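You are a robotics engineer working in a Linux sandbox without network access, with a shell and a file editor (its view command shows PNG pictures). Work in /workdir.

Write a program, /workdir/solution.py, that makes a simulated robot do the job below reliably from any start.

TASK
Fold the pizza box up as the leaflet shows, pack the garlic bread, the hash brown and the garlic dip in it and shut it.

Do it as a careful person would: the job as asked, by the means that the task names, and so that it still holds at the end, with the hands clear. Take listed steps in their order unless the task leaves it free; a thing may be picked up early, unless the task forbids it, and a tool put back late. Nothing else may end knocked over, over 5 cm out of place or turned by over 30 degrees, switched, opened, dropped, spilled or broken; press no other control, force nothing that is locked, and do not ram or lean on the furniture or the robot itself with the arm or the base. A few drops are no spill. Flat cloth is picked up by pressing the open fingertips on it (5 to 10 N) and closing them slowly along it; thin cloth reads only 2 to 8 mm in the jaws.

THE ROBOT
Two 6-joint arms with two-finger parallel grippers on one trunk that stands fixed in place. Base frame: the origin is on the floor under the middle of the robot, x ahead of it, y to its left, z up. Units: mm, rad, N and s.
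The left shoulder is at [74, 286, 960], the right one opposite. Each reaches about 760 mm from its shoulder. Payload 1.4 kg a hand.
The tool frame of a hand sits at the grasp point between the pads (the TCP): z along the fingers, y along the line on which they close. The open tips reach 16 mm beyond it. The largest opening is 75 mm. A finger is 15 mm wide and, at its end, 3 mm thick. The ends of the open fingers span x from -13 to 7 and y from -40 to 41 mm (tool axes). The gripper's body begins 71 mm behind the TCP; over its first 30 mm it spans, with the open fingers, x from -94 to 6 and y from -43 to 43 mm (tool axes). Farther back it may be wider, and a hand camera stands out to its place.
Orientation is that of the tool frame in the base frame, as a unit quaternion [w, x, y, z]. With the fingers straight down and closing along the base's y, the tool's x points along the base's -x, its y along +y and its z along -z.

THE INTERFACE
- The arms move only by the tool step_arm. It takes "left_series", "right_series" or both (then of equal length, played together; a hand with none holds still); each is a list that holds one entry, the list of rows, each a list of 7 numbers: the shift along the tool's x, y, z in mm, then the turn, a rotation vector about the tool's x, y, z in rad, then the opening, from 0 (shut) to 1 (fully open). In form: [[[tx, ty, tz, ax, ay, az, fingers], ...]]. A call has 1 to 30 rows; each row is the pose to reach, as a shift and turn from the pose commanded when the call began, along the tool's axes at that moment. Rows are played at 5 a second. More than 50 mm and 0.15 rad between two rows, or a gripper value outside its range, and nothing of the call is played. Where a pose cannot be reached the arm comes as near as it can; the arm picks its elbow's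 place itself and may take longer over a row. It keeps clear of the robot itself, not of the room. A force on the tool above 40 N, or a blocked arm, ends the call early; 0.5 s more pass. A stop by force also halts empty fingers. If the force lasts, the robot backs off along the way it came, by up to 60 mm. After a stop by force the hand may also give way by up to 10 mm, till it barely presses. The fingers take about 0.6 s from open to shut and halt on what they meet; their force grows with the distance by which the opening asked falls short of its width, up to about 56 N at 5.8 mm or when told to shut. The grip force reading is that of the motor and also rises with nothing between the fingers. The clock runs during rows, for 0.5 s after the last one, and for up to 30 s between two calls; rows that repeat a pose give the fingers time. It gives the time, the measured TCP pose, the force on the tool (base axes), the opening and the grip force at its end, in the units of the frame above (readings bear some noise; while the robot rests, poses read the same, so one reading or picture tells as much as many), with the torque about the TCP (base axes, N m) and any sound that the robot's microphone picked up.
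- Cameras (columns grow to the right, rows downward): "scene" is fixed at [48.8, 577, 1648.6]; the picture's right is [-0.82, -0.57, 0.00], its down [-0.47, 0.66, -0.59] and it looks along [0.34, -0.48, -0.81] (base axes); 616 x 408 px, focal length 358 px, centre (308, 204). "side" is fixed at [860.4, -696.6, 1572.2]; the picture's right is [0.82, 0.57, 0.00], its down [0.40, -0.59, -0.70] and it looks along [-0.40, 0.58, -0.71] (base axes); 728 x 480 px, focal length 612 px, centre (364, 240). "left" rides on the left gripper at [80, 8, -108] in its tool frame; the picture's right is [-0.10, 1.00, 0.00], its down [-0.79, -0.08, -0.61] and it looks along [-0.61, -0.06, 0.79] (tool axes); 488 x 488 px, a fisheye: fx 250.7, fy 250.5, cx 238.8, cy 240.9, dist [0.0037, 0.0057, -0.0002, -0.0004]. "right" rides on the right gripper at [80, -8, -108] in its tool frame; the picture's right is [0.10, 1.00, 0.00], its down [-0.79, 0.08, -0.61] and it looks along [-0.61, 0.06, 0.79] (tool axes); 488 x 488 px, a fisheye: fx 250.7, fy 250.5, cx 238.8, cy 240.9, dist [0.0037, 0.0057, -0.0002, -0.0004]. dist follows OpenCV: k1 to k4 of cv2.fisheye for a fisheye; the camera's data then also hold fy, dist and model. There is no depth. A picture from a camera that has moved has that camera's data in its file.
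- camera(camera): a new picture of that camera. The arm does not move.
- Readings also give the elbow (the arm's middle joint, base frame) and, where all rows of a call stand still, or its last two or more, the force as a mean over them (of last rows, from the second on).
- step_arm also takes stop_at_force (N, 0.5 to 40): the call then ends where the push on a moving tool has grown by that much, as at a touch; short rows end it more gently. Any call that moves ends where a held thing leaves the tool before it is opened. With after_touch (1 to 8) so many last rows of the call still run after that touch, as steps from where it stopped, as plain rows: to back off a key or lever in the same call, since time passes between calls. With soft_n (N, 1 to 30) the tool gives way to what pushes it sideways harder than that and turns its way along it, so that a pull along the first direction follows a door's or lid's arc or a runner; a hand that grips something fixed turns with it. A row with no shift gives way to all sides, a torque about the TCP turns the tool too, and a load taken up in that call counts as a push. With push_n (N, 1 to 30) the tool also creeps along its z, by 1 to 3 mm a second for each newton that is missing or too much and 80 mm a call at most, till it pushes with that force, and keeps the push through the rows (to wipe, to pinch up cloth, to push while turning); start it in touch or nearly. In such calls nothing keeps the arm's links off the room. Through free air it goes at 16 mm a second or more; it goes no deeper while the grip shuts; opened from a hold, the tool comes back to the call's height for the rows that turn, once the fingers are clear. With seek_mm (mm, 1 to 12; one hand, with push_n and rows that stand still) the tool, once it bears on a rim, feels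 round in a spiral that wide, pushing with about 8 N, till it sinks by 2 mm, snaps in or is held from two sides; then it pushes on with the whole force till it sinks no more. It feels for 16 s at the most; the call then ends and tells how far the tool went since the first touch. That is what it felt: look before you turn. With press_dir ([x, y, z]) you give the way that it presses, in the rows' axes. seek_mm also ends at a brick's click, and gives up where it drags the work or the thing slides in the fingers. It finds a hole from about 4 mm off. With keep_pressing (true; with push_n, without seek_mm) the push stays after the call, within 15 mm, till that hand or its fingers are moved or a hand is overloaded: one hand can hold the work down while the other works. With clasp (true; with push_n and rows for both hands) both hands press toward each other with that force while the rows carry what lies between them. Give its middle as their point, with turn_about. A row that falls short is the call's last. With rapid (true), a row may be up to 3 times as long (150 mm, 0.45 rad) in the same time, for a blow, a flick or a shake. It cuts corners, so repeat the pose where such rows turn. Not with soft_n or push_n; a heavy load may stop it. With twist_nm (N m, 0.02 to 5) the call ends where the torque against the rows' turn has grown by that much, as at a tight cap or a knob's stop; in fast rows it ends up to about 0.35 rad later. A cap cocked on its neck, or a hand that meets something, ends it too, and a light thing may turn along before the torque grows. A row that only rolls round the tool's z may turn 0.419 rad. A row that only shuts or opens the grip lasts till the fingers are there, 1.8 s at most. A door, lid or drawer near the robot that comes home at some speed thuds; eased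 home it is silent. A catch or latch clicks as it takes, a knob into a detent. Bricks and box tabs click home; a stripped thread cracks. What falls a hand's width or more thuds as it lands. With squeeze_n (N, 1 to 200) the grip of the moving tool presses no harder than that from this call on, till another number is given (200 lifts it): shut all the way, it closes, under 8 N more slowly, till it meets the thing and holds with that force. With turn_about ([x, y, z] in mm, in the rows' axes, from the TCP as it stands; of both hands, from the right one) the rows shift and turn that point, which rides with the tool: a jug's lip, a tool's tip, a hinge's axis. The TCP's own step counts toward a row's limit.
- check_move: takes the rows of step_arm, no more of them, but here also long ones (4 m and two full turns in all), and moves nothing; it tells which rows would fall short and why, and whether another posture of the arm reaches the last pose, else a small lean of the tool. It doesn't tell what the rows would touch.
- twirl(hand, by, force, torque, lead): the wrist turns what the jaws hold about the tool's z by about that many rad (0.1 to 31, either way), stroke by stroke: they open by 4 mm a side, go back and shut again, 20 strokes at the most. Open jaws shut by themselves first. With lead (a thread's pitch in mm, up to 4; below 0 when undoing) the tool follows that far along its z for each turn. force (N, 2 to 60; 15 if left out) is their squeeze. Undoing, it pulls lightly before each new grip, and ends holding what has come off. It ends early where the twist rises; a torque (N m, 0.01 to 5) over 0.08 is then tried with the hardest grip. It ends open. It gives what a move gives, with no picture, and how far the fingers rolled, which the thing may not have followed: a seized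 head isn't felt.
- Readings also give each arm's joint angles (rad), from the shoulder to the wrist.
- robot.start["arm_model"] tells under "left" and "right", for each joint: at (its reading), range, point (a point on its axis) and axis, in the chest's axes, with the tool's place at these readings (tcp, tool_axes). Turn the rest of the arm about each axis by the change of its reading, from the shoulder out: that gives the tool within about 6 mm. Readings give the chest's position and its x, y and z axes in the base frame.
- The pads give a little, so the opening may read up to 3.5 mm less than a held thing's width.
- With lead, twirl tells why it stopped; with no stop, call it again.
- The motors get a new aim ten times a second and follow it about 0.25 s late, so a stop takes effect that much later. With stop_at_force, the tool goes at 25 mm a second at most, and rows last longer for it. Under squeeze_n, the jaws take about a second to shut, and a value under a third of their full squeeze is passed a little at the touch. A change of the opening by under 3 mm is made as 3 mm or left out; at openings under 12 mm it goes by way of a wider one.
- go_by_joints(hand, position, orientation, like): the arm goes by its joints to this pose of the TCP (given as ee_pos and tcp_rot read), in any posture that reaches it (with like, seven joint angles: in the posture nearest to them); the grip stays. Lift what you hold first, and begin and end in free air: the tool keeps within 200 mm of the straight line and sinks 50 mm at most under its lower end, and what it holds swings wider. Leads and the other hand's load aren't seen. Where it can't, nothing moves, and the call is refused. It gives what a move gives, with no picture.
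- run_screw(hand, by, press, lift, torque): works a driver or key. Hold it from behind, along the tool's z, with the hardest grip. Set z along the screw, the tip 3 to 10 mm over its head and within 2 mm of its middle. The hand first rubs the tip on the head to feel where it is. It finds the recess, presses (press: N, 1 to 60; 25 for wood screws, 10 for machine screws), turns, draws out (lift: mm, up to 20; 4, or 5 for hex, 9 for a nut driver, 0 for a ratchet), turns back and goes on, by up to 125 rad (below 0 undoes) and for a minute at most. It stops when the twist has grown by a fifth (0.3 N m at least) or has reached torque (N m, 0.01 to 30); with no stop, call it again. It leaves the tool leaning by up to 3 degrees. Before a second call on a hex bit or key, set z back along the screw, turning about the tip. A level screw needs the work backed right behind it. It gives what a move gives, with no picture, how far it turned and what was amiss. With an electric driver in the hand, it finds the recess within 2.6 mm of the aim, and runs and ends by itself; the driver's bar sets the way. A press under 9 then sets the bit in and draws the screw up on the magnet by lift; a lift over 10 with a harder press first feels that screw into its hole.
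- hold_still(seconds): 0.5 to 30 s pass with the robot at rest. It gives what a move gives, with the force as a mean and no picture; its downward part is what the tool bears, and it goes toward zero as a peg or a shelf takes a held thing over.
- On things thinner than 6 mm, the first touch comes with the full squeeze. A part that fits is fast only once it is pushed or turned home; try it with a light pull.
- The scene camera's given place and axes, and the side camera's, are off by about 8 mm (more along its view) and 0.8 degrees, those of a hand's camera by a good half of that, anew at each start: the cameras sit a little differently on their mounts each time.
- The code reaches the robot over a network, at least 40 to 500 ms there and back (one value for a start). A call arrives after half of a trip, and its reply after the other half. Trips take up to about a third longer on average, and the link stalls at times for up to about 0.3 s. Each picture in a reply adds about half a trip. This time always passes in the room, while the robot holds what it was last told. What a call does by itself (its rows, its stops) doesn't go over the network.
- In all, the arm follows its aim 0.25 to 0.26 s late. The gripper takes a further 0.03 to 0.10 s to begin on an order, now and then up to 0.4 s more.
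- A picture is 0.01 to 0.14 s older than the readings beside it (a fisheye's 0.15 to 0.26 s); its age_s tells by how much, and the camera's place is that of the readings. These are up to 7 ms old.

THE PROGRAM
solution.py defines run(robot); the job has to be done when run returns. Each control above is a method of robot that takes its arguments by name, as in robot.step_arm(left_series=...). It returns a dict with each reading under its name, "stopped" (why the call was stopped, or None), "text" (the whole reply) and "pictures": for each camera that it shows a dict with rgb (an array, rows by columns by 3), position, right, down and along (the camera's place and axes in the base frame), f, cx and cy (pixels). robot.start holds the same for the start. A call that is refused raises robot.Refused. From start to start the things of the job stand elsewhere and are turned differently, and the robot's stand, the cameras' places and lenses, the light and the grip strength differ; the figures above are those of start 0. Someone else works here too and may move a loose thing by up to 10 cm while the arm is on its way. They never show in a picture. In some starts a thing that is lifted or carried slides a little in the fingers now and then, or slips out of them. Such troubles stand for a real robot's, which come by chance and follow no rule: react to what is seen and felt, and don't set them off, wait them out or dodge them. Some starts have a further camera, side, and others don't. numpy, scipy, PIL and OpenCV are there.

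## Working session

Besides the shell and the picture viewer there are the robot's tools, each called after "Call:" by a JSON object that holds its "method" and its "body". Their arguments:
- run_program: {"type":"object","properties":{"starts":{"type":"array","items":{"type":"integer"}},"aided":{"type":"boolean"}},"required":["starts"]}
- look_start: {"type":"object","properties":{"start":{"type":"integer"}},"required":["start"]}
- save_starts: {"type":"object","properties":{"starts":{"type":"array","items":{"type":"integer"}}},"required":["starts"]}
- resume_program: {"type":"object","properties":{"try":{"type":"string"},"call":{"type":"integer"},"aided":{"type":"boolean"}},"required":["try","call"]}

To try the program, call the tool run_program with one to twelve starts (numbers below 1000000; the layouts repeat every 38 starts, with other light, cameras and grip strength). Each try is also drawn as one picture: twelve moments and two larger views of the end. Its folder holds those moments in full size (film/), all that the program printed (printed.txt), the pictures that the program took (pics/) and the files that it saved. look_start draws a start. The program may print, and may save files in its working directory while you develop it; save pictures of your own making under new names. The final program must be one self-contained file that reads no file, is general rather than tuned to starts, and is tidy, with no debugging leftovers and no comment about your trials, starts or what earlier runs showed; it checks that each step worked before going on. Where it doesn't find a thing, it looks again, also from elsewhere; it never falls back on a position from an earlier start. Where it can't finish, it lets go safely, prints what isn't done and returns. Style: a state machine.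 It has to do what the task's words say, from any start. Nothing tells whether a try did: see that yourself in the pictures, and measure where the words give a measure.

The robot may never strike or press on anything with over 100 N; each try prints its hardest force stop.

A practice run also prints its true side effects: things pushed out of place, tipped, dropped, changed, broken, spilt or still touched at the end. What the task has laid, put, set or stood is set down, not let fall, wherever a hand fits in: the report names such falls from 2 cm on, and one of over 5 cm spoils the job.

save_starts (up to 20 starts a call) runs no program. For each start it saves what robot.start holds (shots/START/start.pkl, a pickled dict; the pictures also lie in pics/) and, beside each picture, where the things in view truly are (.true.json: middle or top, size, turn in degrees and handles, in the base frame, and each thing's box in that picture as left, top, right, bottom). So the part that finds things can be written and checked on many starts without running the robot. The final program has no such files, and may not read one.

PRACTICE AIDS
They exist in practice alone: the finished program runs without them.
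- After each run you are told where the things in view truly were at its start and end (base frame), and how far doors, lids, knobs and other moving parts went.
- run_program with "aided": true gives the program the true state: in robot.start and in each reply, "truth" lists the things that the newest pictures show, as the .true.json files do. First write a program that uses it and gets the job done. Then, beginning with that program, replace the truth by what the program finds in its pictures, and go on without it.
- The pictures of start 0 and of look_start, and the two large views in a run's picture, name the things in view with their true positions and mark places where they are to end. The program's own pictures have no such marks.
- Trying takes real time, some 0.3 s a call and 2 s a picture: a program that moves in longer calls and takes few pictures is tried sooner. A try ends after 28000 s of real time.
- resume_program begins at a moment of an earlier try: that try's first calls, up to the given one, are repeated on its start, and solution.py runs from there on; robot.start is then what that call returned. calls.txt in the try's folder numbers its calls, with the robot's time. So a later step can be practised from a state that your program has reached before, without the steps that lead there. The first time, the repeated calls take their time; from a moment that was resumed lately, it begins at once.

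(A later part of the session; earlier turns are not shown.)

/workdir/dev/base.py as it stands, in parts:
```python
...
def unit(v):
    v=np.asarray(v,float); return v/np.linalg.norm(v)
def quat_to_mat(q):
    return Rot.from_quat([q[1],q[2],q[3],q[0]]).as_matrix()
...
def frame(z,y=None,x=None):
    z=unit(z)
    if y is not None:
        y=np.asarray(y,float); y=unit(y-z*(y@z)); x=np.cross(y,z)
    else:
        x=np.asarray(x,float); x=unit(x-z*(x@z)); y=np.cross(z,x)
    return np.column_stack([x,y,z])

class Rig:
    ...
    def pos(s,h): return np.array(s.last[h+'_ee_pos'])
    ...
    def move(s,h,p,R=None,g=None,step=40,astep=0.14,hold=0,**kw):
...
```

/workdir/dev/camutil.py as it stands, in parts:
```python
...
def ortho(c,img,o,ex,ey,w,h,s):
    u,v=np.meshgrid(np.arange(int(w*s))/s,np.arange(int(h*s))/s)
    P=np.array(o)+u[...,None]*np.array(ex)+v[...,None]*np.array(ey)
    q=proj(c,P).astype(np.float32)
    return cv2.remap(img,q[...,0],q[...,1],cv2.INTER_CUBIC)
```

View /workdir/view/a.png

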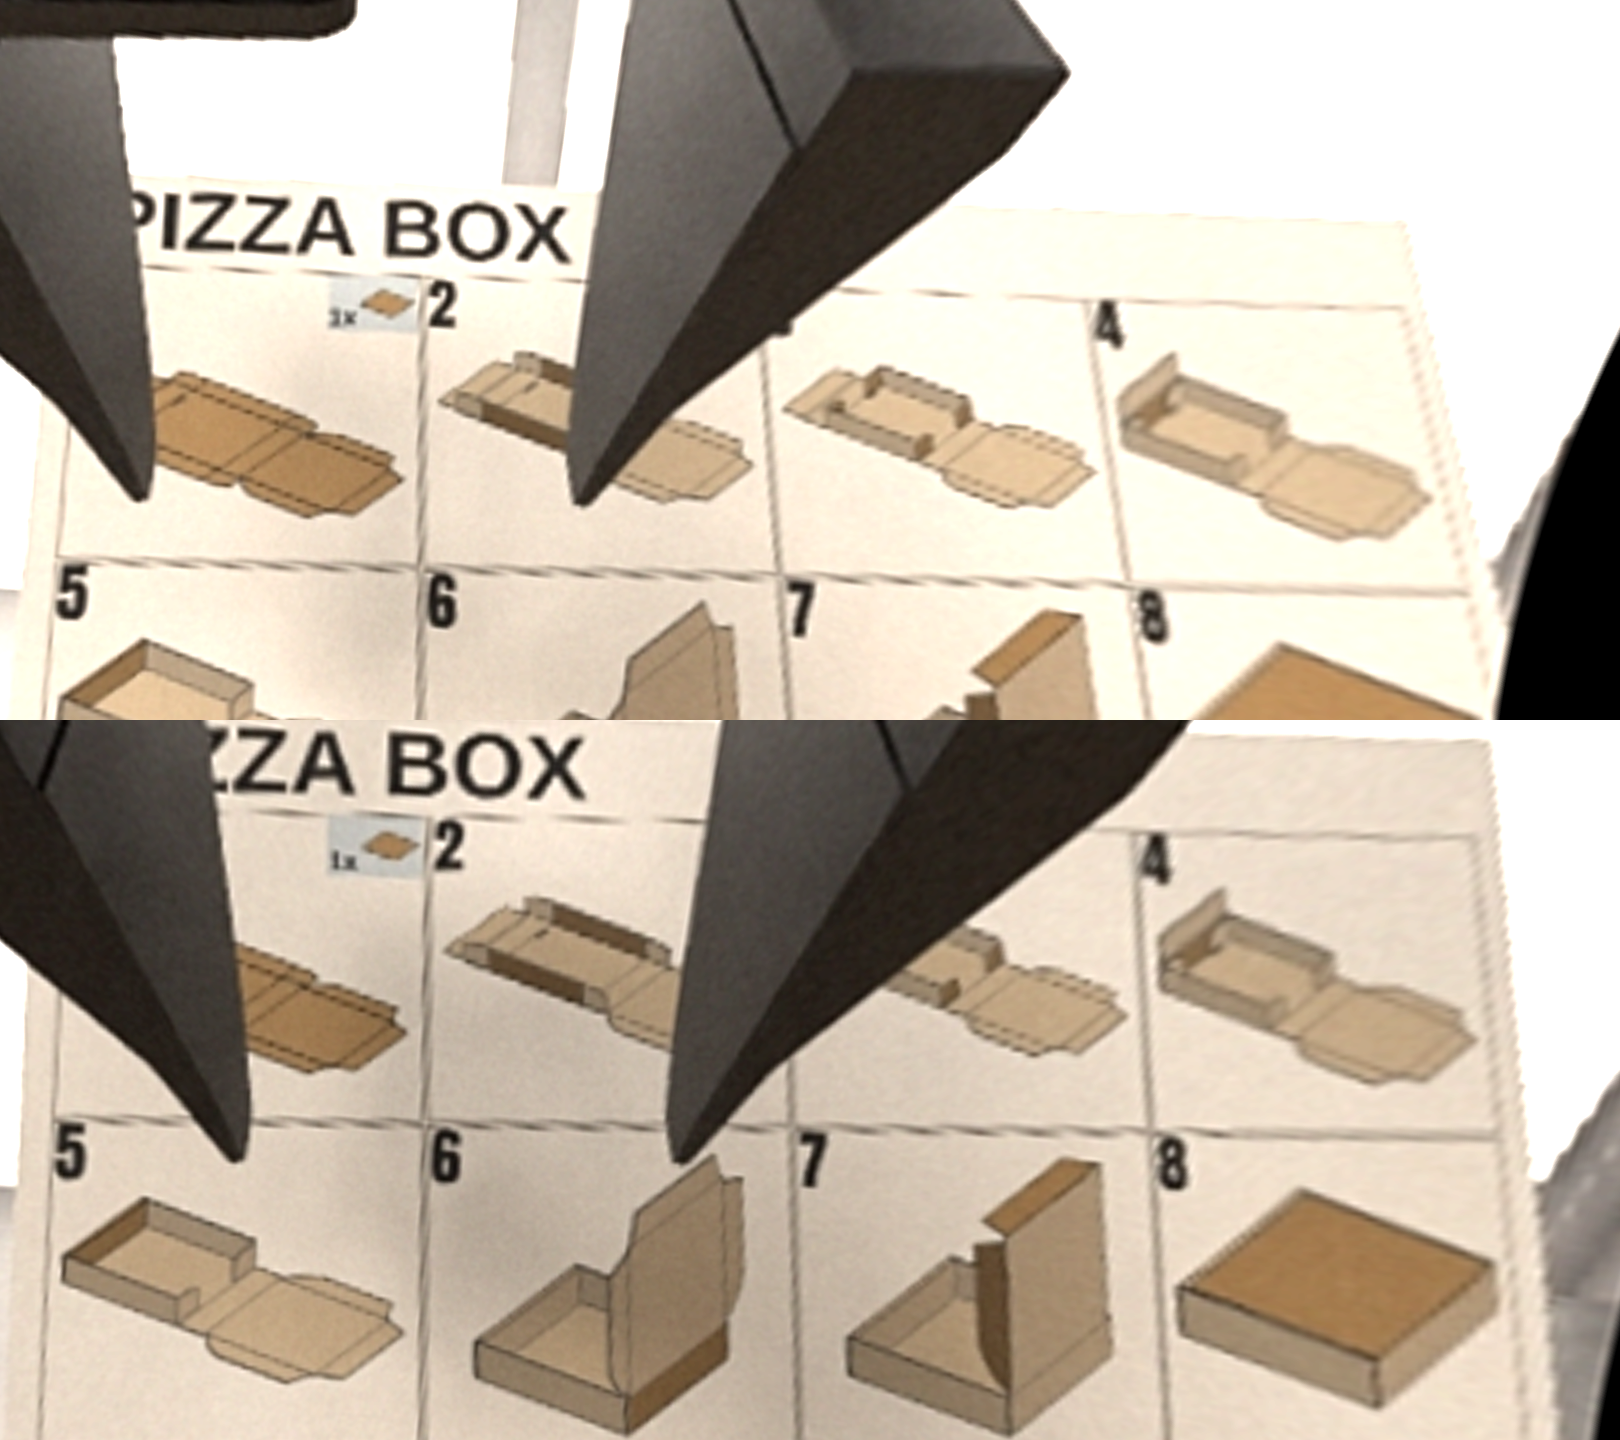

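```bash
cd /workdir
cat >> dev/base.py <<'E'

class Kin:
    IDX=[0,1,3,4,5,6]
    def __init__(s,m,chest):
        s.at=np.array(m['at'])[s.IDX]; s.rng=np.array(m['range'])[s.IDX]
        s.pt=np.array(m['point'])[s.IDX]+chest; s.ax=np.array([unit(m['axis'][i]) for i in s.IDX])
        s.tcp=np.array(m['tcp'])+chest; s.R0=Rot.from_matrix(np.array(m['tool_axes']).T).as_matrix()
    def chain(s,q):
        R=np.eye(3); t=np.zeros(3); pts=[]; axs=[]
        for i in range(6):
            p=R@s.pt[i]+t; a=R@s.ax[i]; pts.append(p); axs.append(a)
            Q=cv2.Rodrigues(a*(q[i]-s.at[i]))[0]
            R=Q@R; t=Q@(t-p)+p
        return R@s.tcp+t,R@s.R0,np.array(pts),np.array(axs)
    def fk(s,q): return s.chain(q)[:2]
    def ik(s,p,R,q0):
        q=np.array(q0,float)
        for it in range(60):
            pp,RR,pts,axs=s.chain(q)
            e=np.r_[p-pp,200*cv2.Rodrigues(R@RR.T)[0].ravel()]
            if e@e<1e-4: break
            J=np.vstack([np.cross(axs,pp-pts).T,200*axs.T])
            d=np.linalg.solve(J.T@J+25*np.eye(6),J.T@e)
            d*=min(1,0.4/(np.abs(d).max()+1e-9))
            q=np.clip(q+d,s.rng[:,0],s.rng[:,1])
        return q,math.sqrt(e@e)
def brief(r,h):
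    print(f"t={r['t']} {h} pos",r[h+'_ee_pos'],'F',r[h+'_force'],'w',r[h+'_gripper_width'],'q',r[h+'_joint angles'],'STOP',r['stopped'])
E
cat > dev/e2.py <<'E'
def run(robot):
    g=Rig(robot)
    K={h:Kin(robot.start['arm_model'][h],np.array(robot.start['chest position'])) for h in('left','right')}
    def rep(h):
        r=g.last; brief(r,h)
        q=np.array(r[h+'_joint angles'])[Kin.IDX]; p,R=K[h].fk(q)
        print('   cmd err',(g.pos(h)-g.cmd[h][0]).round(1),np.degrees(Rot.from_matrix(g.R(h)@g.cmd[h][1].T).as_rotvec()).round(1),'fk err',(p-g.pos(h)).round(1))
        for l in r['text'].split('\n'):
            if not (l.startswith('left_') or l.startswith('right_') or l.startswith('chest') or l.startswith('t:') or 'joints allow' in l): print('   >>',l)
    R=frame([0.55,0.08,-0.8],y=[-0.13,1,0])
    g.move('left',[520,170,930],R); rep('left')
    for p in ([620,290,930],[620,180,930],[620,70,930]):
        g.move('left',p,R,hold=2); rep('left')
    D=frame([0,0,-1],y=[0,1,0])
    for p in ([400,250,950],[400,250,850],[400,250,800],[400,250,850],[410,250,850],[400,250,850],[400,260,850],[400,250,850],[400,252,850],[400,254,850],[400,256,850],[400,256,848],[400,256,846],[400,256,844]):
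        g.move('left',p,D); rep('left')
    # right hand poses in front of the left camera
    g.move('left',[330,150,1000],frame([0.0,-1,-0.0],x=[0,0,-1]) if 0 else frame([0,-0.6,-0.8],x=[0,1,0])); rep('left')
    g.move('right',[330,-90,950],D); rep('right')
    robot.camera(camera='left')
    g.move('right',[330,-90,950],frame([0,0,-1],x=[0,-1,0])); rep('right')
    robot.camera(camera='left')
    g.move('right',[330,-90,950],frame([0,0,-1],x=[0,-1,0]),g=0); rep('right')
    robot.camera(camera='left')
    robot.camera(camera='right')
    g.move('right',[330,-90,950],D,g=0); rep('right')
    robot.camera(camera='left')
    robot.camera(camera='side')
E
cat dev/base.py dev/e2.py > solution.py
```

```text
(no output)
```

Call:
{"method": "run_program", "body": {"starts": [0]}}

```text
start 0: the program ran to its end; ended at 35 s after 29 calls; force stops 0; side effects: none; picture: runs/004_start0/film.png
truly, at the start (base frame, mm): pizza box middle [433.0, 95.0, 741.0], turned 11.0 degrees; garlic bread middle [609.0, -292.0, 760.0], turned -103.0 degrees; pizza box inside top [432.0, 97.0, 743.0], turned 11.0 degrees; hash brown middle [526.0, -255.0, 759.0], turned -113.0 degrees; garlic dip middle [441.0, -250.0, 764.0], turned -95.0 degrees; pizza box left side middle [309.0, 70.0, 741.0], turned to 0.0 degrees (shut 90.0, open 0.0); pizza box left front ear middle [336.0, -59.0, 741.0], turned to -0.0 degrees (shut 90.0, open 0.0); pizza box left back ear middle [284.0, 198.0, 741.0], turned to 0.0 degrees (shut 90.0, open 0.0); pizza box front wall middle [458.0, -33.0, 741.0], turned to -0.0 degrees (shut 90.0, open 0.0); pizza box wall top middle [464.0, -60.0, 741.0], turned to 0.0 degrees (shut 90.0, open 0.0); pizza box back wall middle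 [407.0, 223.0, 741.0], turned to -0.0 degrees (shut 90.0, open 0.0); pizza box inner wall middle [469.0, -86.0, 741.0], turned to 0.0 degrees (shut 90.0, open 0.0); pizza box left lid wing middle [268.0, 327.0, 741.0], turned to 0.0 degrees (shut 90.0, open 0.0); pizza box right side middle [556.0, 120.0, 741.0], turned to 0.0 degrees (shut 90.0, open 0.0); pizza box right front ear middle [582.0, -10.0, 741.0], turned to 0.0 degrees (shut 90.0, open 0.0); pizza box lid middle [382.0, 347.0, 741.0], turned to 0.0 degrees (shut 90.0, open 0.0)
truly, at the end (base frame, mm): pizza box middle [433.0, 95.0, 741.0], turned 11.0 degrees; garlic bread middle [609.0, -292.0, 760.0], turned -103.0 degrees; pizza box inside top [432.0, 97.0, 743.0], turned 11.0 degrees; hash brown middle [526.0, -255.0, 759.0], turned -113.0 degrees; garlic dip middle [441.0, -250.0, 764.0], turned -95.0 degrees; pizza box left front ear middle [336.0, -59.0, 741.0], turned to -0.0 degrees (shut 90.0, open 0.0); pizza box wall top middle [464.0, -60.0, 741.0], turned to 0.0 degrees (shut 90.0, open 0.0); pizza box inner wall middle [469.0, -86.0, 741.0], turned to 0.0 degrees (shut 90.0, open 0.0); pizza box front wall middle [458.0, -33.0, 741.0], turned to -0.0 degrees (shut 90.0, open 0.0); pizza box left side middle [309.0, 70.0, 741.0], turned to 0.0 degrees (shut 90.0, open 0.0); pizza box left back ear middle [284.0, 198.0, 741.0], turned to 0.0 degrees (shut 90.0, open 0.0); pizza box back wall middle [407.0, 223.0, 741.0], turned to -0.0 degrees (shut 90.0, open 0.0); pizza box left lid wing middle [268.0, 327.0, 741.0], turned to 0.0 degrees (shut 90.0, open 0.0); pizza box lid middle [382.0, 347.0, 741.0], turned to 0.0 degrees (shut 90.0, open 0.0); order board middle [528.0, -266.0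, 745.0], turned -107.0 degrees; pizza box right front ear middle [582.0, -10.0, 741.0], turned to 0.0 degrees (shut 90.0, open 0.0)
truly, parts that move: pizza box left side turns from 90 (shut) to 0 (open) degrees: 0 at the start, 0 to 0 on the way, 0 at the end; pizza box left front ear turns from 90 (shut) to 0 (open) degrees: -0 at the start, -0 to -0 on the way, -0 at the end; pizza box left back ear turns from 90 (shut) to 0 (open) degrees: 0 at the start, 0 to 0 on the way, 0 at the end; pizza box front wall turns from 90 (shut) to 0 (open) degrees: -0 at the start, -0 to -0 on the way, -0 at the end; pizza box wall top turns from 90 (shut) to 0 (open) degrees: 0 at the start, 0 to 0 on the way, 0 at the end; pizza box back wall turns from 90 (shut) to 0 (open) degrees: -0 at the start, -0 to -0 on the way, -0 at the end; pizza box inner wall turns from 90 (shut) to 0 (open) degrees: 0 at the start, 0 to 0 on the way, 0 at the end; pizza box left lid wing turns from 90 (shut) to 0 (open) degrees: 0 at the start, 0 to 0 on the way, 0 at the end
0.4]
t=14.5 left pos [399.6, 299.9, 849.0] F [-1.3, 0.0, -0.7] w 75.0 q [0.0, 0.524, 0.0, 1.693, 0.927, 1.573, 0.003] STOP None
   cmd err [-0.4 39.9 -1. ] [0.1 0.1 0.2] fk err [-0.2  0.2 -0.4]
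t=15.3 left pos [399.4, 290.4, 849.1] F [1.5, 0.3, 0.3] w 75.0 q [0.026, 0.524, 0.0, 1.693, 0.927, 1.573, 0.024] STOP None
   cmd err [-0.6 40.4 -0.9] [ 0.1  0.  -0.1] fk err [-0.1 -0.1 -0.5]
t=16.1 left pos [399.5, 292.0, 848.5] F [-0.2, 0.5, 0.5] w 75.0 q [0.021, 0.525, 0.0, 1.693, 0.925, 1.573, 0.023] STOP None
   cmd err [-0.5 40.  -1.5] [0.1 0.  0.1] fk err [ 0.2  0.1 -0.3]
t=16.9 left pos [399.5, 294.0, 848.5] F [-1.1, -0.8, -0.1] w 75.0 q [0.016, 0.524, 0.0, 1.693, 0.925, 1.573, 0.019] STOP None
   cmd err [-0.5 40.  -1.5] [0.1 0.1 0.1] fk err [ 0.3 -0.1  0. ]
t=17.7 left pos [399.5, 295.0, 848.4] F [-0.4, 0.3, 0.2] w 75.0 q [0.014, 0.524, 0.0, 1.693, 0.925, 1.573, 0.016] STOP None
   cmd err [-0.5 39.  -1.6] [0.1 0.1 0.2] fk err [ 0.4 -0.3  0.1]
t=18.5 left pos [399.4, 295.2, 847.8] F [0.6, 1.0, -0.5] w 75.0 q [0.012, 0.524, 0.0, 1.696, 0.922, 1.573, 0.014] STOP None
   cmd err [-0.6 39.2 -0.2] [0.1 0.  0.1] fk err [0.2 0.3 0. ]
t=19.3 left pos [399.7, 295.4, 845.8] F [-0.2, -0.5, -0.3] w 75.0 q [0.012, 0.529, 0.0, 1.696, 0.916, 1.573, 0.016] STOP None
   cmd err [-0.3 39.4 -0.2] [0.1 0.1 0.1] fk err [0.7 0.  0.2]
t=20.2 left pos [399.3, 296.2, 843.4] F [-0.8, -0.7, 0.5] w 75.0 q [0.01, 0.532, 0.0, 1.703, 0.908, 1.573, 0.012] STOP None
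   cmd err [-0.7 40.2 -0.6] [0.1 0.1 0.2] fk err [ 0.3  0.1 -0.1]
t=23.2 left pos [329.2, 190.7, 999.1] F [-0.9, -0.1, -0.8] w 75.0 q [0.166, -0.037, 0.0, 1.815, 1.234, 0.937, -1.361] STOP None
   cmd err [-0.8 40.7 -0.9] [-0.1 -0.3  0.3] fk err [-0.1 -0.6  0.2]
t=26.4 right pos [325.4, -90.3, 949.8] F [-1.0, -1.7, -0.8] w 75.0 q [0.595, 0.396, 0.0, 1.468, 1.276, 1.569, 0.595] STOP None
   cmd err [-4.6 -0.3 -0.2] [ 0.1 -0.  -0. ] fk err [ 0.3  0.1 -0. ]
t=29.5 right pos [328.9, -90.3, 948.4] F [1.0, 0.6, -0.3] w 75.0 q [0.757, 0.389, 0.0, 1.487, 1.274, 1.574, -0.808] STOP None
   cmd err [-1.1 -0.3 -1.6] [-0.4  0.2 -0.3] fk err [ 0.2 -0.3 -0.6]
t=30.9 right pos [329.4, -90.0, 949.2] F [-1.1, 0.1, -0.5] w 0.0 q [0.757, 0.384, 0.0, 1.489, 1.271, 1.573, -0.812] STOP None
   cmd err [-0.6  0.  -0.8] [-0.2 -0.  -0.2] fk err [-0.  -0.3 -0.4]
t=34.2 right pos [329.7, -89.7, 949.5] F [1.0, -0.2, 0.5] w 0.0 q [0.592, 0.419, 0.0, 1.438, 1.292, 1.573, 0.585] STOP None
   cmd err [-0.3  0.3 -0.5] [-0.3  0.2  0.6] fk err [-0.1 -0.3 -0.2]
```

```bash
cd /workdir; head -16 runs/004_start0/printed.txt | cut -c1-330; ls runs/004_start0/pics | grep png; cat > dev/mont.py <<'E'
import sys,glob
from PIL import Image, ImageDraw
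def mont(files,out,cols=3,scale=1.0,gain=1.0,crop=None):
    ims=[Image.open(f).convert('RGB') for f in files]
    if crop: ims=[i.crop(crop) for i in ims]
    if gain!=1: ims=[i.point(lambda v:int(255*(v/255)**(1/gain))) for i in ims]
    ims=[i.resize((int(i.width*scale),int(i.height*scale)),Image.LANCZOS) for i in ims]
    w=max(i.width for i in ims);h=max(i.height for i in ims)
    M=Image.new('RGB',(w*min(cols,len(ims)),h*((len(ims)+cols-1)//cols)))
    for k,(i,f) in enumerate(zip(ims,files)):
        ImageDraw.Draw(i).text((3,3),f.split('/')[-1],fill='red'); M.paste(i,((k%cols)*w,(k//cols)*h))
    M.save(out)
if __name__=='__main__':
    import argparse
    a=argparse.ArgumentParser(); a.add_argument('files',nargs='+'); a.add_argument('-o',default='view/a.png'); a.add_argument('-c',type=int,default=3); a.add_argument('-s',type=float,default=1); a.add_argument('-g',type=float,default=1); a.add_argument('--crop',type=int,nargs=4)
    a=a.parse_args(); mont(a.files,a.o,a.c,a.s,a.g,a.crop)
E
python3 dev/mont.py $(ls runs/004_start0/pics/*.png | grep -v 000_) -g 1.6
```

```text
t=2.2 left pos [517.9, 171.4, 931.8] F [2.1, -0.3, 1.0] w 75.0 q [0.33, 0.452, 0.0, 1.52, 0.616, 1.831, 0.387] STOP None
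   cmd err [-2.1  1.4  1.8] [-0.1  0.1 -0.2] fk err [ 0.6 -0.3  0.4]
t=4.0 left pos [619.9, 290.3, 926.8] F [-2.3, -0.5, -0.1] w 75.0 q [0.038, 0.792, 0.0, 1.004, 0.745, 1.677, 0.14] STOP None
   cmd err [-0.1  0.3 -3.2] [ 0.  -0.1  0.1] fk err [ 0.1 -0.2 -0.4]
t=5.6 left pos [618.5, 178.5, 928.0] F [-0.3, 0.3, 0.1] w 75.0 q [0.255, 0.894, 0.0, 0.815, 0.862, 1.789, 0.314] STOP None
   cmd err [-1.5 -1.5 -2. ] [-0.  -0.1 -0.5] fk err [-0.3 -0.6 -1.1]
t=6.7 left pos [614.5, 112.5, 923.0] F [0.9, -0.3, -1.2] w 75.0 q [0.375, 1.157, 0.0, 0.318, 1.141, 1.855, 0.422] STOP None
   cmd err [-5.5 42.5 -7. ] [ 0.3  1.  -0.3] fk err [ 0.7  0.4 -0.4]
   >> left hand out of reach, approached as far as the arm can: row 2 (row 2: the arm can't take that pose from this posture; short by 4.0 mm and 0.0 rad)
t=8.9 left pos [399.2, 287.1, 948.7] F [-2.0, 1.0, 0.2] w 75.0 q [0.033, 0.44, 0.0, 1.41, 1.295, 1.571, 0.035] STOP None
   cmd err [-0.8 37.1 -1.3] [0.  0.3 0.1] fk err [0.4 0.  0. ]
t=10.1 left pos [398.4, 289.8, 848.4] F [-1.5, 0.0, -0.7] w 75.0 q [0.026, 0.518, 0.0, 1.702, 0.92, 1.573, 0.03] STOP None
   cmd err [-1.6 39.8 -1.6] [ 0.1 -0.1  0.2] fk err [0.2 0.3 0.1]
t=11.1 left pos [399.2, 288.8, 798.8] F [-0.2, -0.3, -0.3] w 75.0 q [0.03, 0.613, 0.0, 1.773, 0.757, 1.573, 0.031] STOP None
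   cmd err [-0.8 38.8 -1.2] [0.1 0.1 0.1] fk err [ 0.  -0.1 -0.4]
t=12.1 left pos [397.5, 288.5, 846.1] F [-0.7, 0.0, -0.5] w 75.0 q [0.031, 0.524, 0.0, 1.707, 0.915, 1.573, 0.03] STOP None
000_left.png
000_right.png
000_scene.png
000_side.png
025_left.png
028_left.png
030_left.png
031_right.png
033_left.png
034_side.png
```

View /workdir/view/a.png

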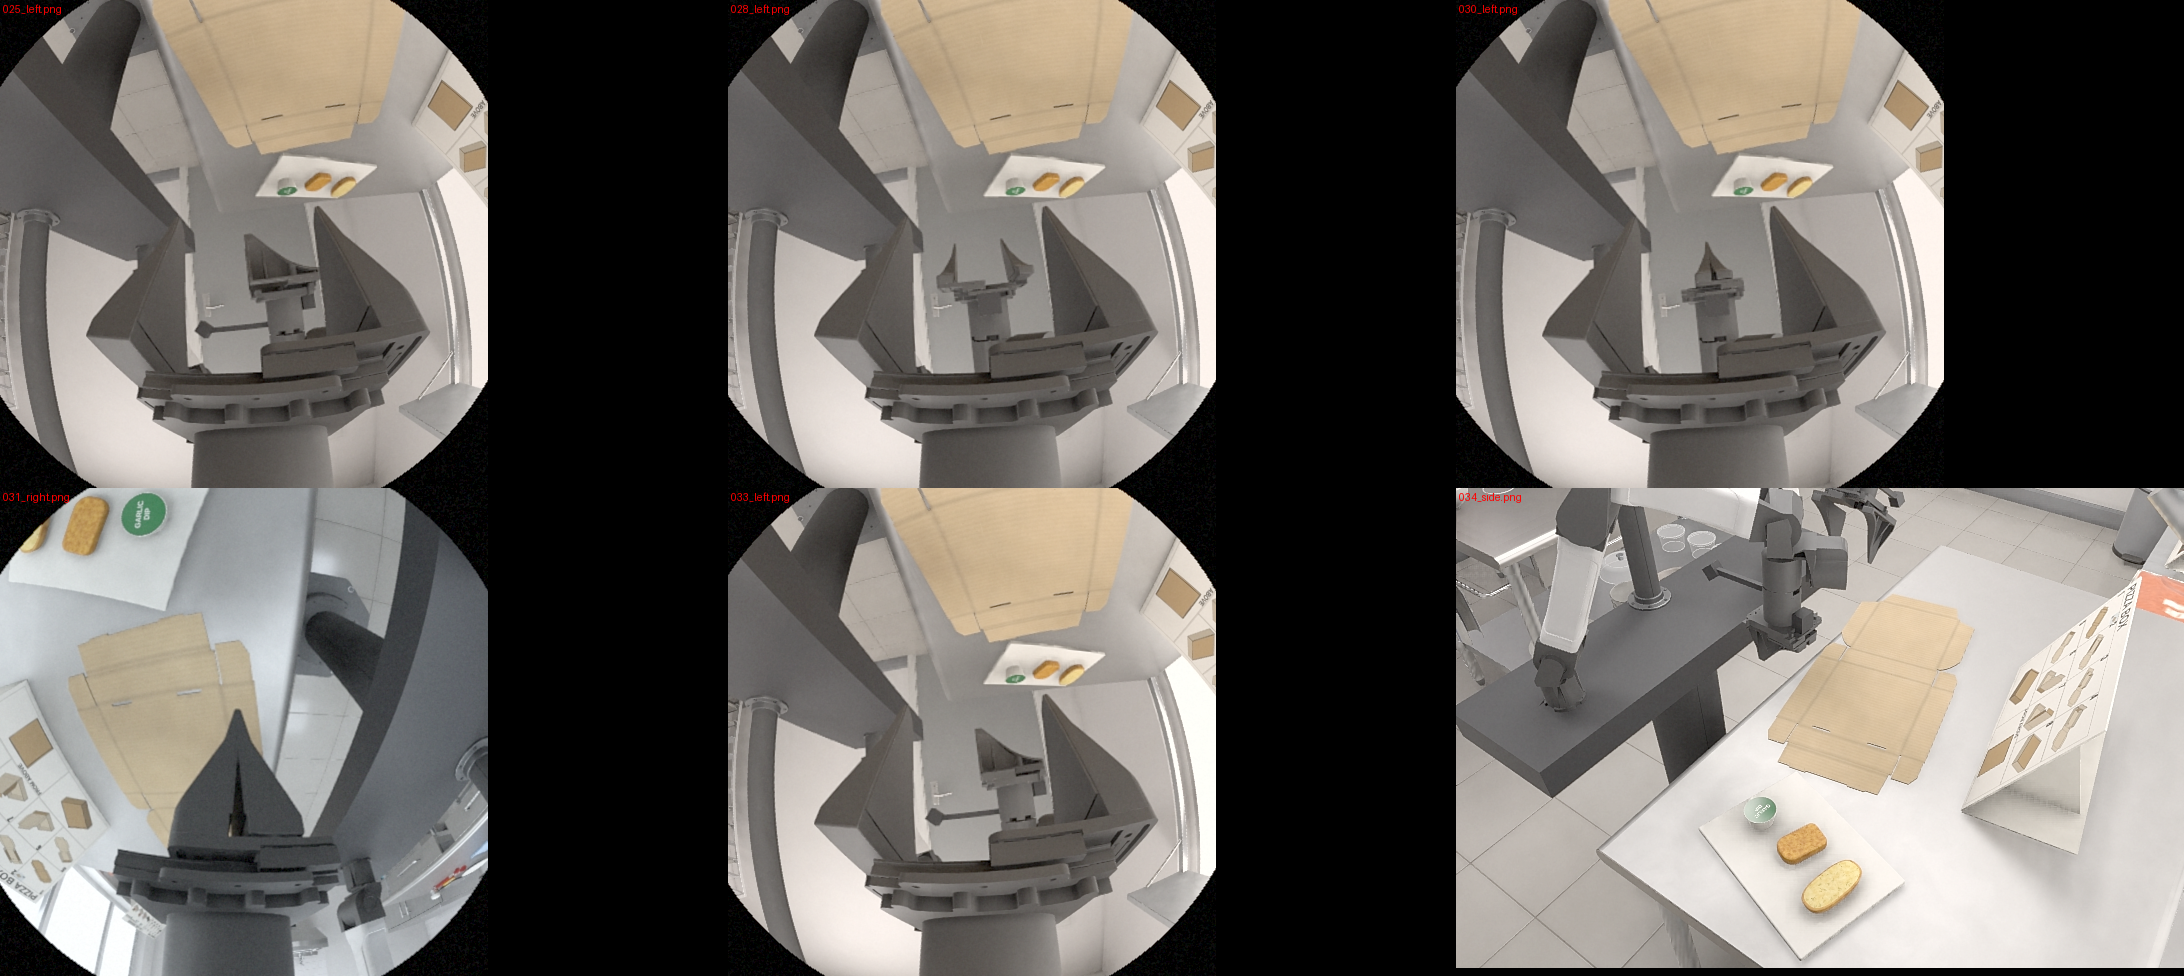

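```bash
cd /workdir; cat > dev/e3.py <<'E'
def run(robot):
    g=Rig(robot)
    D=frame([0,0,-1],y=[0,1,0])
    # left camera looks at right gripper with its tool z about horizontal
    RL=frame([0.3,-0.9,-0.3],x=[0,0,-1])
    g.move('left',[330,150,1000],frame([0,-0.6,-0.8],x=[0,1,0])); 
    RL=frame([0,-0.85,-0.5],x=[0,0,-1])
    r=g.move('left',[330,60,1010],RL); brief(r,'left')
    for Rr,p in ((D,[300,-30,860]),(frame([0,0,-1],x=[0,-1,0]),[330,-70,860]),(frame([0,0,-1],x=[-0.5,-1,0]),[330,-70,860])):
        for gr in (1,0):
            r=g.move('right',p,Rr,g=gr,hold=3); brief(r,'right'); print(r['right_tcp_rot'],r['text'][-200:].split('\n')[-1])
            robot.camera(camera='left')
            robot.camera(camera='right')
E
cat dev/base.py dev/e3.py > solution.py
python3 - <<'E'
import sys; sys.path.insert(0,'dev')
from base import *
d=pickle.load(open('shots/0/start.pkl','rb'))
K={h:Kin(d['arm_model'][h],np.array(d['chest position'])) for h in('left','right')}
D=frame([0,0,-1],y=[0,1,0])
print(K['left'].ik(np.array([330,60,1010.]),frame([0,-0.85,-0.5],x=[0,0,-1]),K['left'].at))
for Rr,p in ((D,[300,-30,860]),(frame([0,0,-1],x=[0,-1,0]),[330,-70,860]),(frame([0,0,-1],x=[-0.5,-1,0]),[330,-70,860])):
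    print(K['right'].ik(np.array(p,float),Rr,K['right'].at))
E
```

```text
(array([ 0.41466343, -0.06583101,  1.99599494,  0.61098547,  0.66196073,
       -0.85574367]), 0.006859993458520696)
(array([0.7605841 , 0.53637344, 1.62456627, 0.98056638, 1.57094701,
       0.76049489]), 2.5016456966838903e-05)
(array([ 0.79342628,  0.51036416,  1.66510305,  0.96603846,  1.57092867,
       -0.77745929]), 2.0594252897790196e-05)
(array([ 0.7496846 ,  0.54967419,  1.60362921,  0.98818905,  1.57093296,
       -0.35755476]), 0.006473535799021091)
```

```bash
cd /workdir; cat > dev/e3.py <<'E'
def run(robot):
    g=Rig(robot)
    D=frame([0,0,-1],y=[0,1,0])
    r=g.move('left',[490,140,1050],D); brief(r,'left')
    r=g.move('right',[380,-100,1000],frame([0.3,0.7,-0.7],x=[0,0,-1])); brief(r,'right')
    for Rr,p in ((frame([0,1,0],x=[0,0,-1]),[400,190,990]),(frame([0,1,0],x=[-1,0,0]),[375,190,1020])):
        for gr in (1,0):
            r=g.move('right',p,Rr,g=gr,hold=3); brief(r,'right'); print(r['right_tcp_rot'],r['text'][-200:].split('\n')[-1])
            robot.camera(camera='left')
            robot.camera(camera='right')
    pickle.dump(r,open('r.pkl','wb'))
E
cat dev/base.py dev/e3.py > solution.py
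python3 - <<'E'
import sys; sys.path.insert(0,'dev')
from base import *
d=pickle.load(open('shots/0/start.pkl','rb'))
K={h:Kin(d['arm_model'][h],np.array(d['chest position'])) for h in('left','right')}
D=frame([0,0,-1],y=[0,1,0])
print(K['left'].ik(np.array([490,140,1050.]),D,K['left'].at))
for Rr,p in ((frame([0.3,0.7,-0.7],x=[0,0,-1]),[380,-100,1000]),(frame([0,1,0],x=[0,0,-1]),[400,190,990]),(frame([0,1,0],x=[-1,0,0]),[375,190,1020])):
    print(K['right'].ik(np.array(p,float),Rr,K['right'].at))
E
```

```text
(array([0.32504862, 1.0162274 , 0.03491   , 1.53589   , 1.57031412,
       0.32653141]), 105.60918217276976)
(array([ 0.38555941, -0.04156393,  1.93241535,  0.5925043 ,  1.02641077,
       -0.59032207]), 0.0012444379727883457)
(array([ 7.61390139e-01,  6.59907227e-01,  1.71277758e+00, -8.01983112e-01,
        7.61460005e-01, -8.17870957e-06]), 0.0003265944046142057)
(array([ 0.73413888,  0.73378384,  1.64597174, -0.80903482,  0.73422515,
        1.57077449]), 0.0048505877109473565)
```

```bash
cd /workdir; sed -i 's/\[490,140,1050\]/[440,140,950]/; s/\[380,-100,1000\]/[330,-100,930]/; s/\[400,190,990\]/[350,190,890]/; s/\[375,190,1020\]/[325,190,920]/' dev/e3.py; cat dev/base.py dev/e3.py > solution.py
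```

```text
(no output)
```

Call:
{"method": "run_program", "body": {"starts": [0]}}

```text
start 0: the program ran to its end; ended at 16 s after 14 calls; force stops 0; side effects: none; picture: runs/005_start0/film.png
truly, at the start (base frame, mm): pizza box middle [433.0, 95.0, 741.0], turned 11.0 degrees; garlic bread middle [609.0, -292.0, 760.0], turned -103.0 degrees; pizza box inside top [432.0, 97.0, 743.0], turned 11.0 degrees; hash brown middle [526.0, -255.0, 759.0], turned -113.0 degrees; garlic dip middle [441.0, -250.0, 764.0], turned -95.0 degrees; pizza box left side middle [309.0, 70.0, 741.0], turned to 0.0 degrees (shut 90.0, open 0.0); pizza box left front ear middle [336.0, -59.0, 741.0], turned to -0.0 degrees (shut 90.0, open 0.0); pizza box left back ear middle [284.0, 198.0, 741.0], turned to 0.0 degrees (shut 90.0, open 0.0); pizza box front wall middle [458.0, -33.0, 741.0], turned to -0.0 degrees (shut 90.0, open 0.0); pizza box wall top middle [464.0, -60.0, 741.0], turned to 0.0 degrees (shut 90.0, open 0.0); pizza box back wall middle [407.0, 223.0, 741.0], turned to -0.0 degrees (shut 90.0, open 0.0); pizza box inner wall middle [469.0, -86.0, 741.0], turned to 0.0 degrees (shut 90.0, open 0.0); pizza box left lid wing middle [268.0, 327.0, 741.0], turned to 0.0 degrees (shut 90.0, open 0.0); pizza box right side middle [556.0, 120.0, 741.0], turned to 0.0 degrees (shut 90.0, open 0.0); pizza box right front ear middle [582.0, -10.0, 741.0], turned to 0.0 degrees (shut 90.0, open 0.0); pizza box lid middle [382.0, 347.0, 741.0], turned to 0.0 degrees (shut 90.0, open 0.0)
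truly, at the end (base frame, mm): pizza box middle [433.0, 95.0, 741.0], turned 11.0 degrees; garlic bread middle [609.0, -292.0, 760.0], turned -103.0 degrees; pizza box inside top [432.0, 97.0, 743.0], turned 11.0 degrees; hash brown middle [526.0, -255.0, 759.0], turned -113.0 degrees; garlic dip middle [441.0, -250.0, 764.0], turned -95.0 degrees; pizza box left back ear middle [284.0, 198.0, 741.0], turned to 0.0 degrees (shut 90.0, open 0.0); pizza box back wall middle [407.0, 223.0, 741.0], turned to -0.0 degrees (shut 90.0, open 0.0); pizza box left side middle [309.0, 70.0, 741.0], turned to 0.0 degrees (shut 90.0, open 0.0); pizza box left lid wing middle [268.0, 327.0, 741.0], turned to 0.0 degrees (shut 90.0, open 0.0); pizza box lid middle [382.0, 347.0, 741.0], turned to 0.0 degrees (shut 90.0, open 0.0); pizza box right side middle [556.0, 120.0, 741.0], turned to 0.0 degrees (shut 90.0, open 0.0); pizza box right back ear middle [530.0, 248.0, 741.0], turned to 0.0 degrees (shut 90.0, open 0.0); pizza box front wall middle [458.0, -33.0, 741.0], turned to -0.0 degrees (shut 90.0, open 0.0); pizza box wall top middle [464.0, -60.0, 741.0], turned to 0.0 degrees (shut 90.0, open 0.0); pizza box right front ear middle [582.0, -10.0, 741.0], turned to 0.0 degrees (shut 90.0, open 0.0); pizza box right lid wing middle [495.0, 373.0, 741.0], turned to 0.0 degrees (shut 90.0, open 0.0)
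truly, parts that move: pizza box left side turns from 90 (shut) to 0 (open) degrees: 0 at the start, 0 to 0 on the way, 0 at the end; pizza box left front ear turns from 90 (shut) to 0 (open) degrees: -0 at the start, -0 to -0 on the way, -0 at the end; pizza box left back ear turns from 90 (shut) to 0 (open) degrees: 0 at the start, 0 to 0 on the way, 0 at the end; pizza box front wall turns from 90 (shut) to 0 (open) degrees: -0 at the start, -0 to -0 on the way, -0 at the end; pizza box wall top turns from 90 (shut) to 0 (open) degrees: 0 at the start, 0 to 0 on the way, 0 at the end; pizza box back wall turns from 90 (shut) to 0 (open) degrees: -0 at the start, -0 to -0 on the way, -0 at the end; pizza box inner wall turns from 90 (shut) to 0 (open) degrees: 0 at the start, 0 to 0 on the way, 0 at the end; pizza box left lid wing turns from 90 (shut) to 0 (open) degrees: 0 at the start, 0 to 0 on the way, 0 at the end
t=1.6 left pos [438.9, 141.7, 950.5] F [-2.7, 1.3, -0.5] w 75.0 q [0.358, 0.763, 0.0, 0.89, 1.489, 1.569, 0.36] STOP None
t=4.7 right pos [332.3, -99.4, 929.2] F [0.1, 0.0, -0.2] w 75.0 q [0.459, -0.154, 0.0, 2.328, 0.279, 1.077, -0.527] STOP None
t=7.5 right pos [349.8, 190.9, 889.1] F [-0.8, -1.1, 1.0] w 75.0 q [0.843, 0.826, 0.0, 1.934, -1.185, 0.845, -0.007] STOP None
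[-0.501, 0.501, -0.5, -0.498] chest axes: [[1.0, 0.0, 0.0], [0.0, 1.0, 0.0], [0.0, 0.0, 1.0]]
t=9.6 right pos [348.8, 191.6, 887.9] F [0.1, -0.4, -0.4] w 0.0 q [0.845, 0.831, 0.0, 1.934, -1.192, 0.846, -0.002] STOP None
[0.5, -0.5, 0.5, 0.5] chest axes: [[1.0, 0.0, 0.0], [0.0, 1.0, 0.0], [0.0, 0.0, 1.0]]
t=13.5 right pos [324.7, 189.4, 919.6] F [-0.4, 0.1, 0.6] w 74.8 q [0.808, 0.895, 0.0, 1.866, -1.189, 0.808, 1.571] STOP None
[0.0, 0.0, 0.708, 0.707] chest axes: [[1.0, 0.0, 0.0], [0.0, 1.0, 0.0], [0.0, 0.0, 1.0]]
t=15.6 right pos [324.7, 189.6, 918.6] F [0.1, 0.4, 0.2] w 0.0 q [0.808, 0.897, 0.0, 1.864, -1.189, 0.808, 1.571] STOP None
[-0.001, 0.0, 0.708, 0.707] chest axes: [[1.0, 0.0, 0.0], [0.0, 1.0, 0.0], [0.0, 0.0, 1.0]]
```

```bash
cd /workdir; ls runs/005_start0/pics | grep png; python3 - <<'E'
import sys,glob; sys.path.insert(0,'dev')
from camutil import *
from base import *
L=sorted(glob.glob('runs/005_start0/pics/*_left.png'))[1:]
poses=[([349.8,190.9,889.1],[-0.501,0.501,-0.5,-0.498]),([348.8,191.6,887.9],[0.5,-0.5,0.5,0.5]),([324.7,189.4,919.6],[0,0,.708,.707]),([324.7,189.6,918.6],[0,0,.708,.707])]
out=[]
for k,(f,(p,q)) in enumerate(zip(L,poses)):
    c=json.load(open(f[:-3]+'json')); im=cv2.imread(f); R=quat_to_mat(q); p=np.array(p)
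    s=3.6
    if k<2: ex,ey,o=R[:,2],R[:,1],p-190*R[:,2]-100*R[:,1]
    else: ex,ey,o=R[:,2],R[:,0],p-190*R[:,2]-105*R[:,0]
    I=ortho(c,im,o,ex,ey,220,200,s); I=(255*(I/255.)**0.55).astype(np.uint8)
    for t in range(0,220,10):
        cv2.line(I,(int(t*s),0),(int(t*s),8),(0,0,255)); 
        if t%20==10: cv2.putText(I,str(t-190),(int(t*s)-10,20),0,0.35,(0,0,255))
    off=100 if k<2 else 105
    for t in range(-100,100,10):
        y=int((t+off)*s); cv2.line(I,(0,y),(8,y),(0,0,255)); cv2.putText(I,str(t),(10,y+3),0,0.35,(0,0,255))
    cv2.drawMarker(I,(int(190*s),int(off*s)),(0,255,0),0,10)
    out.append(I)
cv2.imwrite('view/a.png',np.vstack([np.hstack(out[:2]),np.hstack(out[2:])]))
E
```

```text
000_left.png
000_right.png
000_scene.png
000_side.png
005_left.png
006_right.png
008_left.png
009_right.png
012_left.png
013_right.png
015_left.png
016_right.png
```

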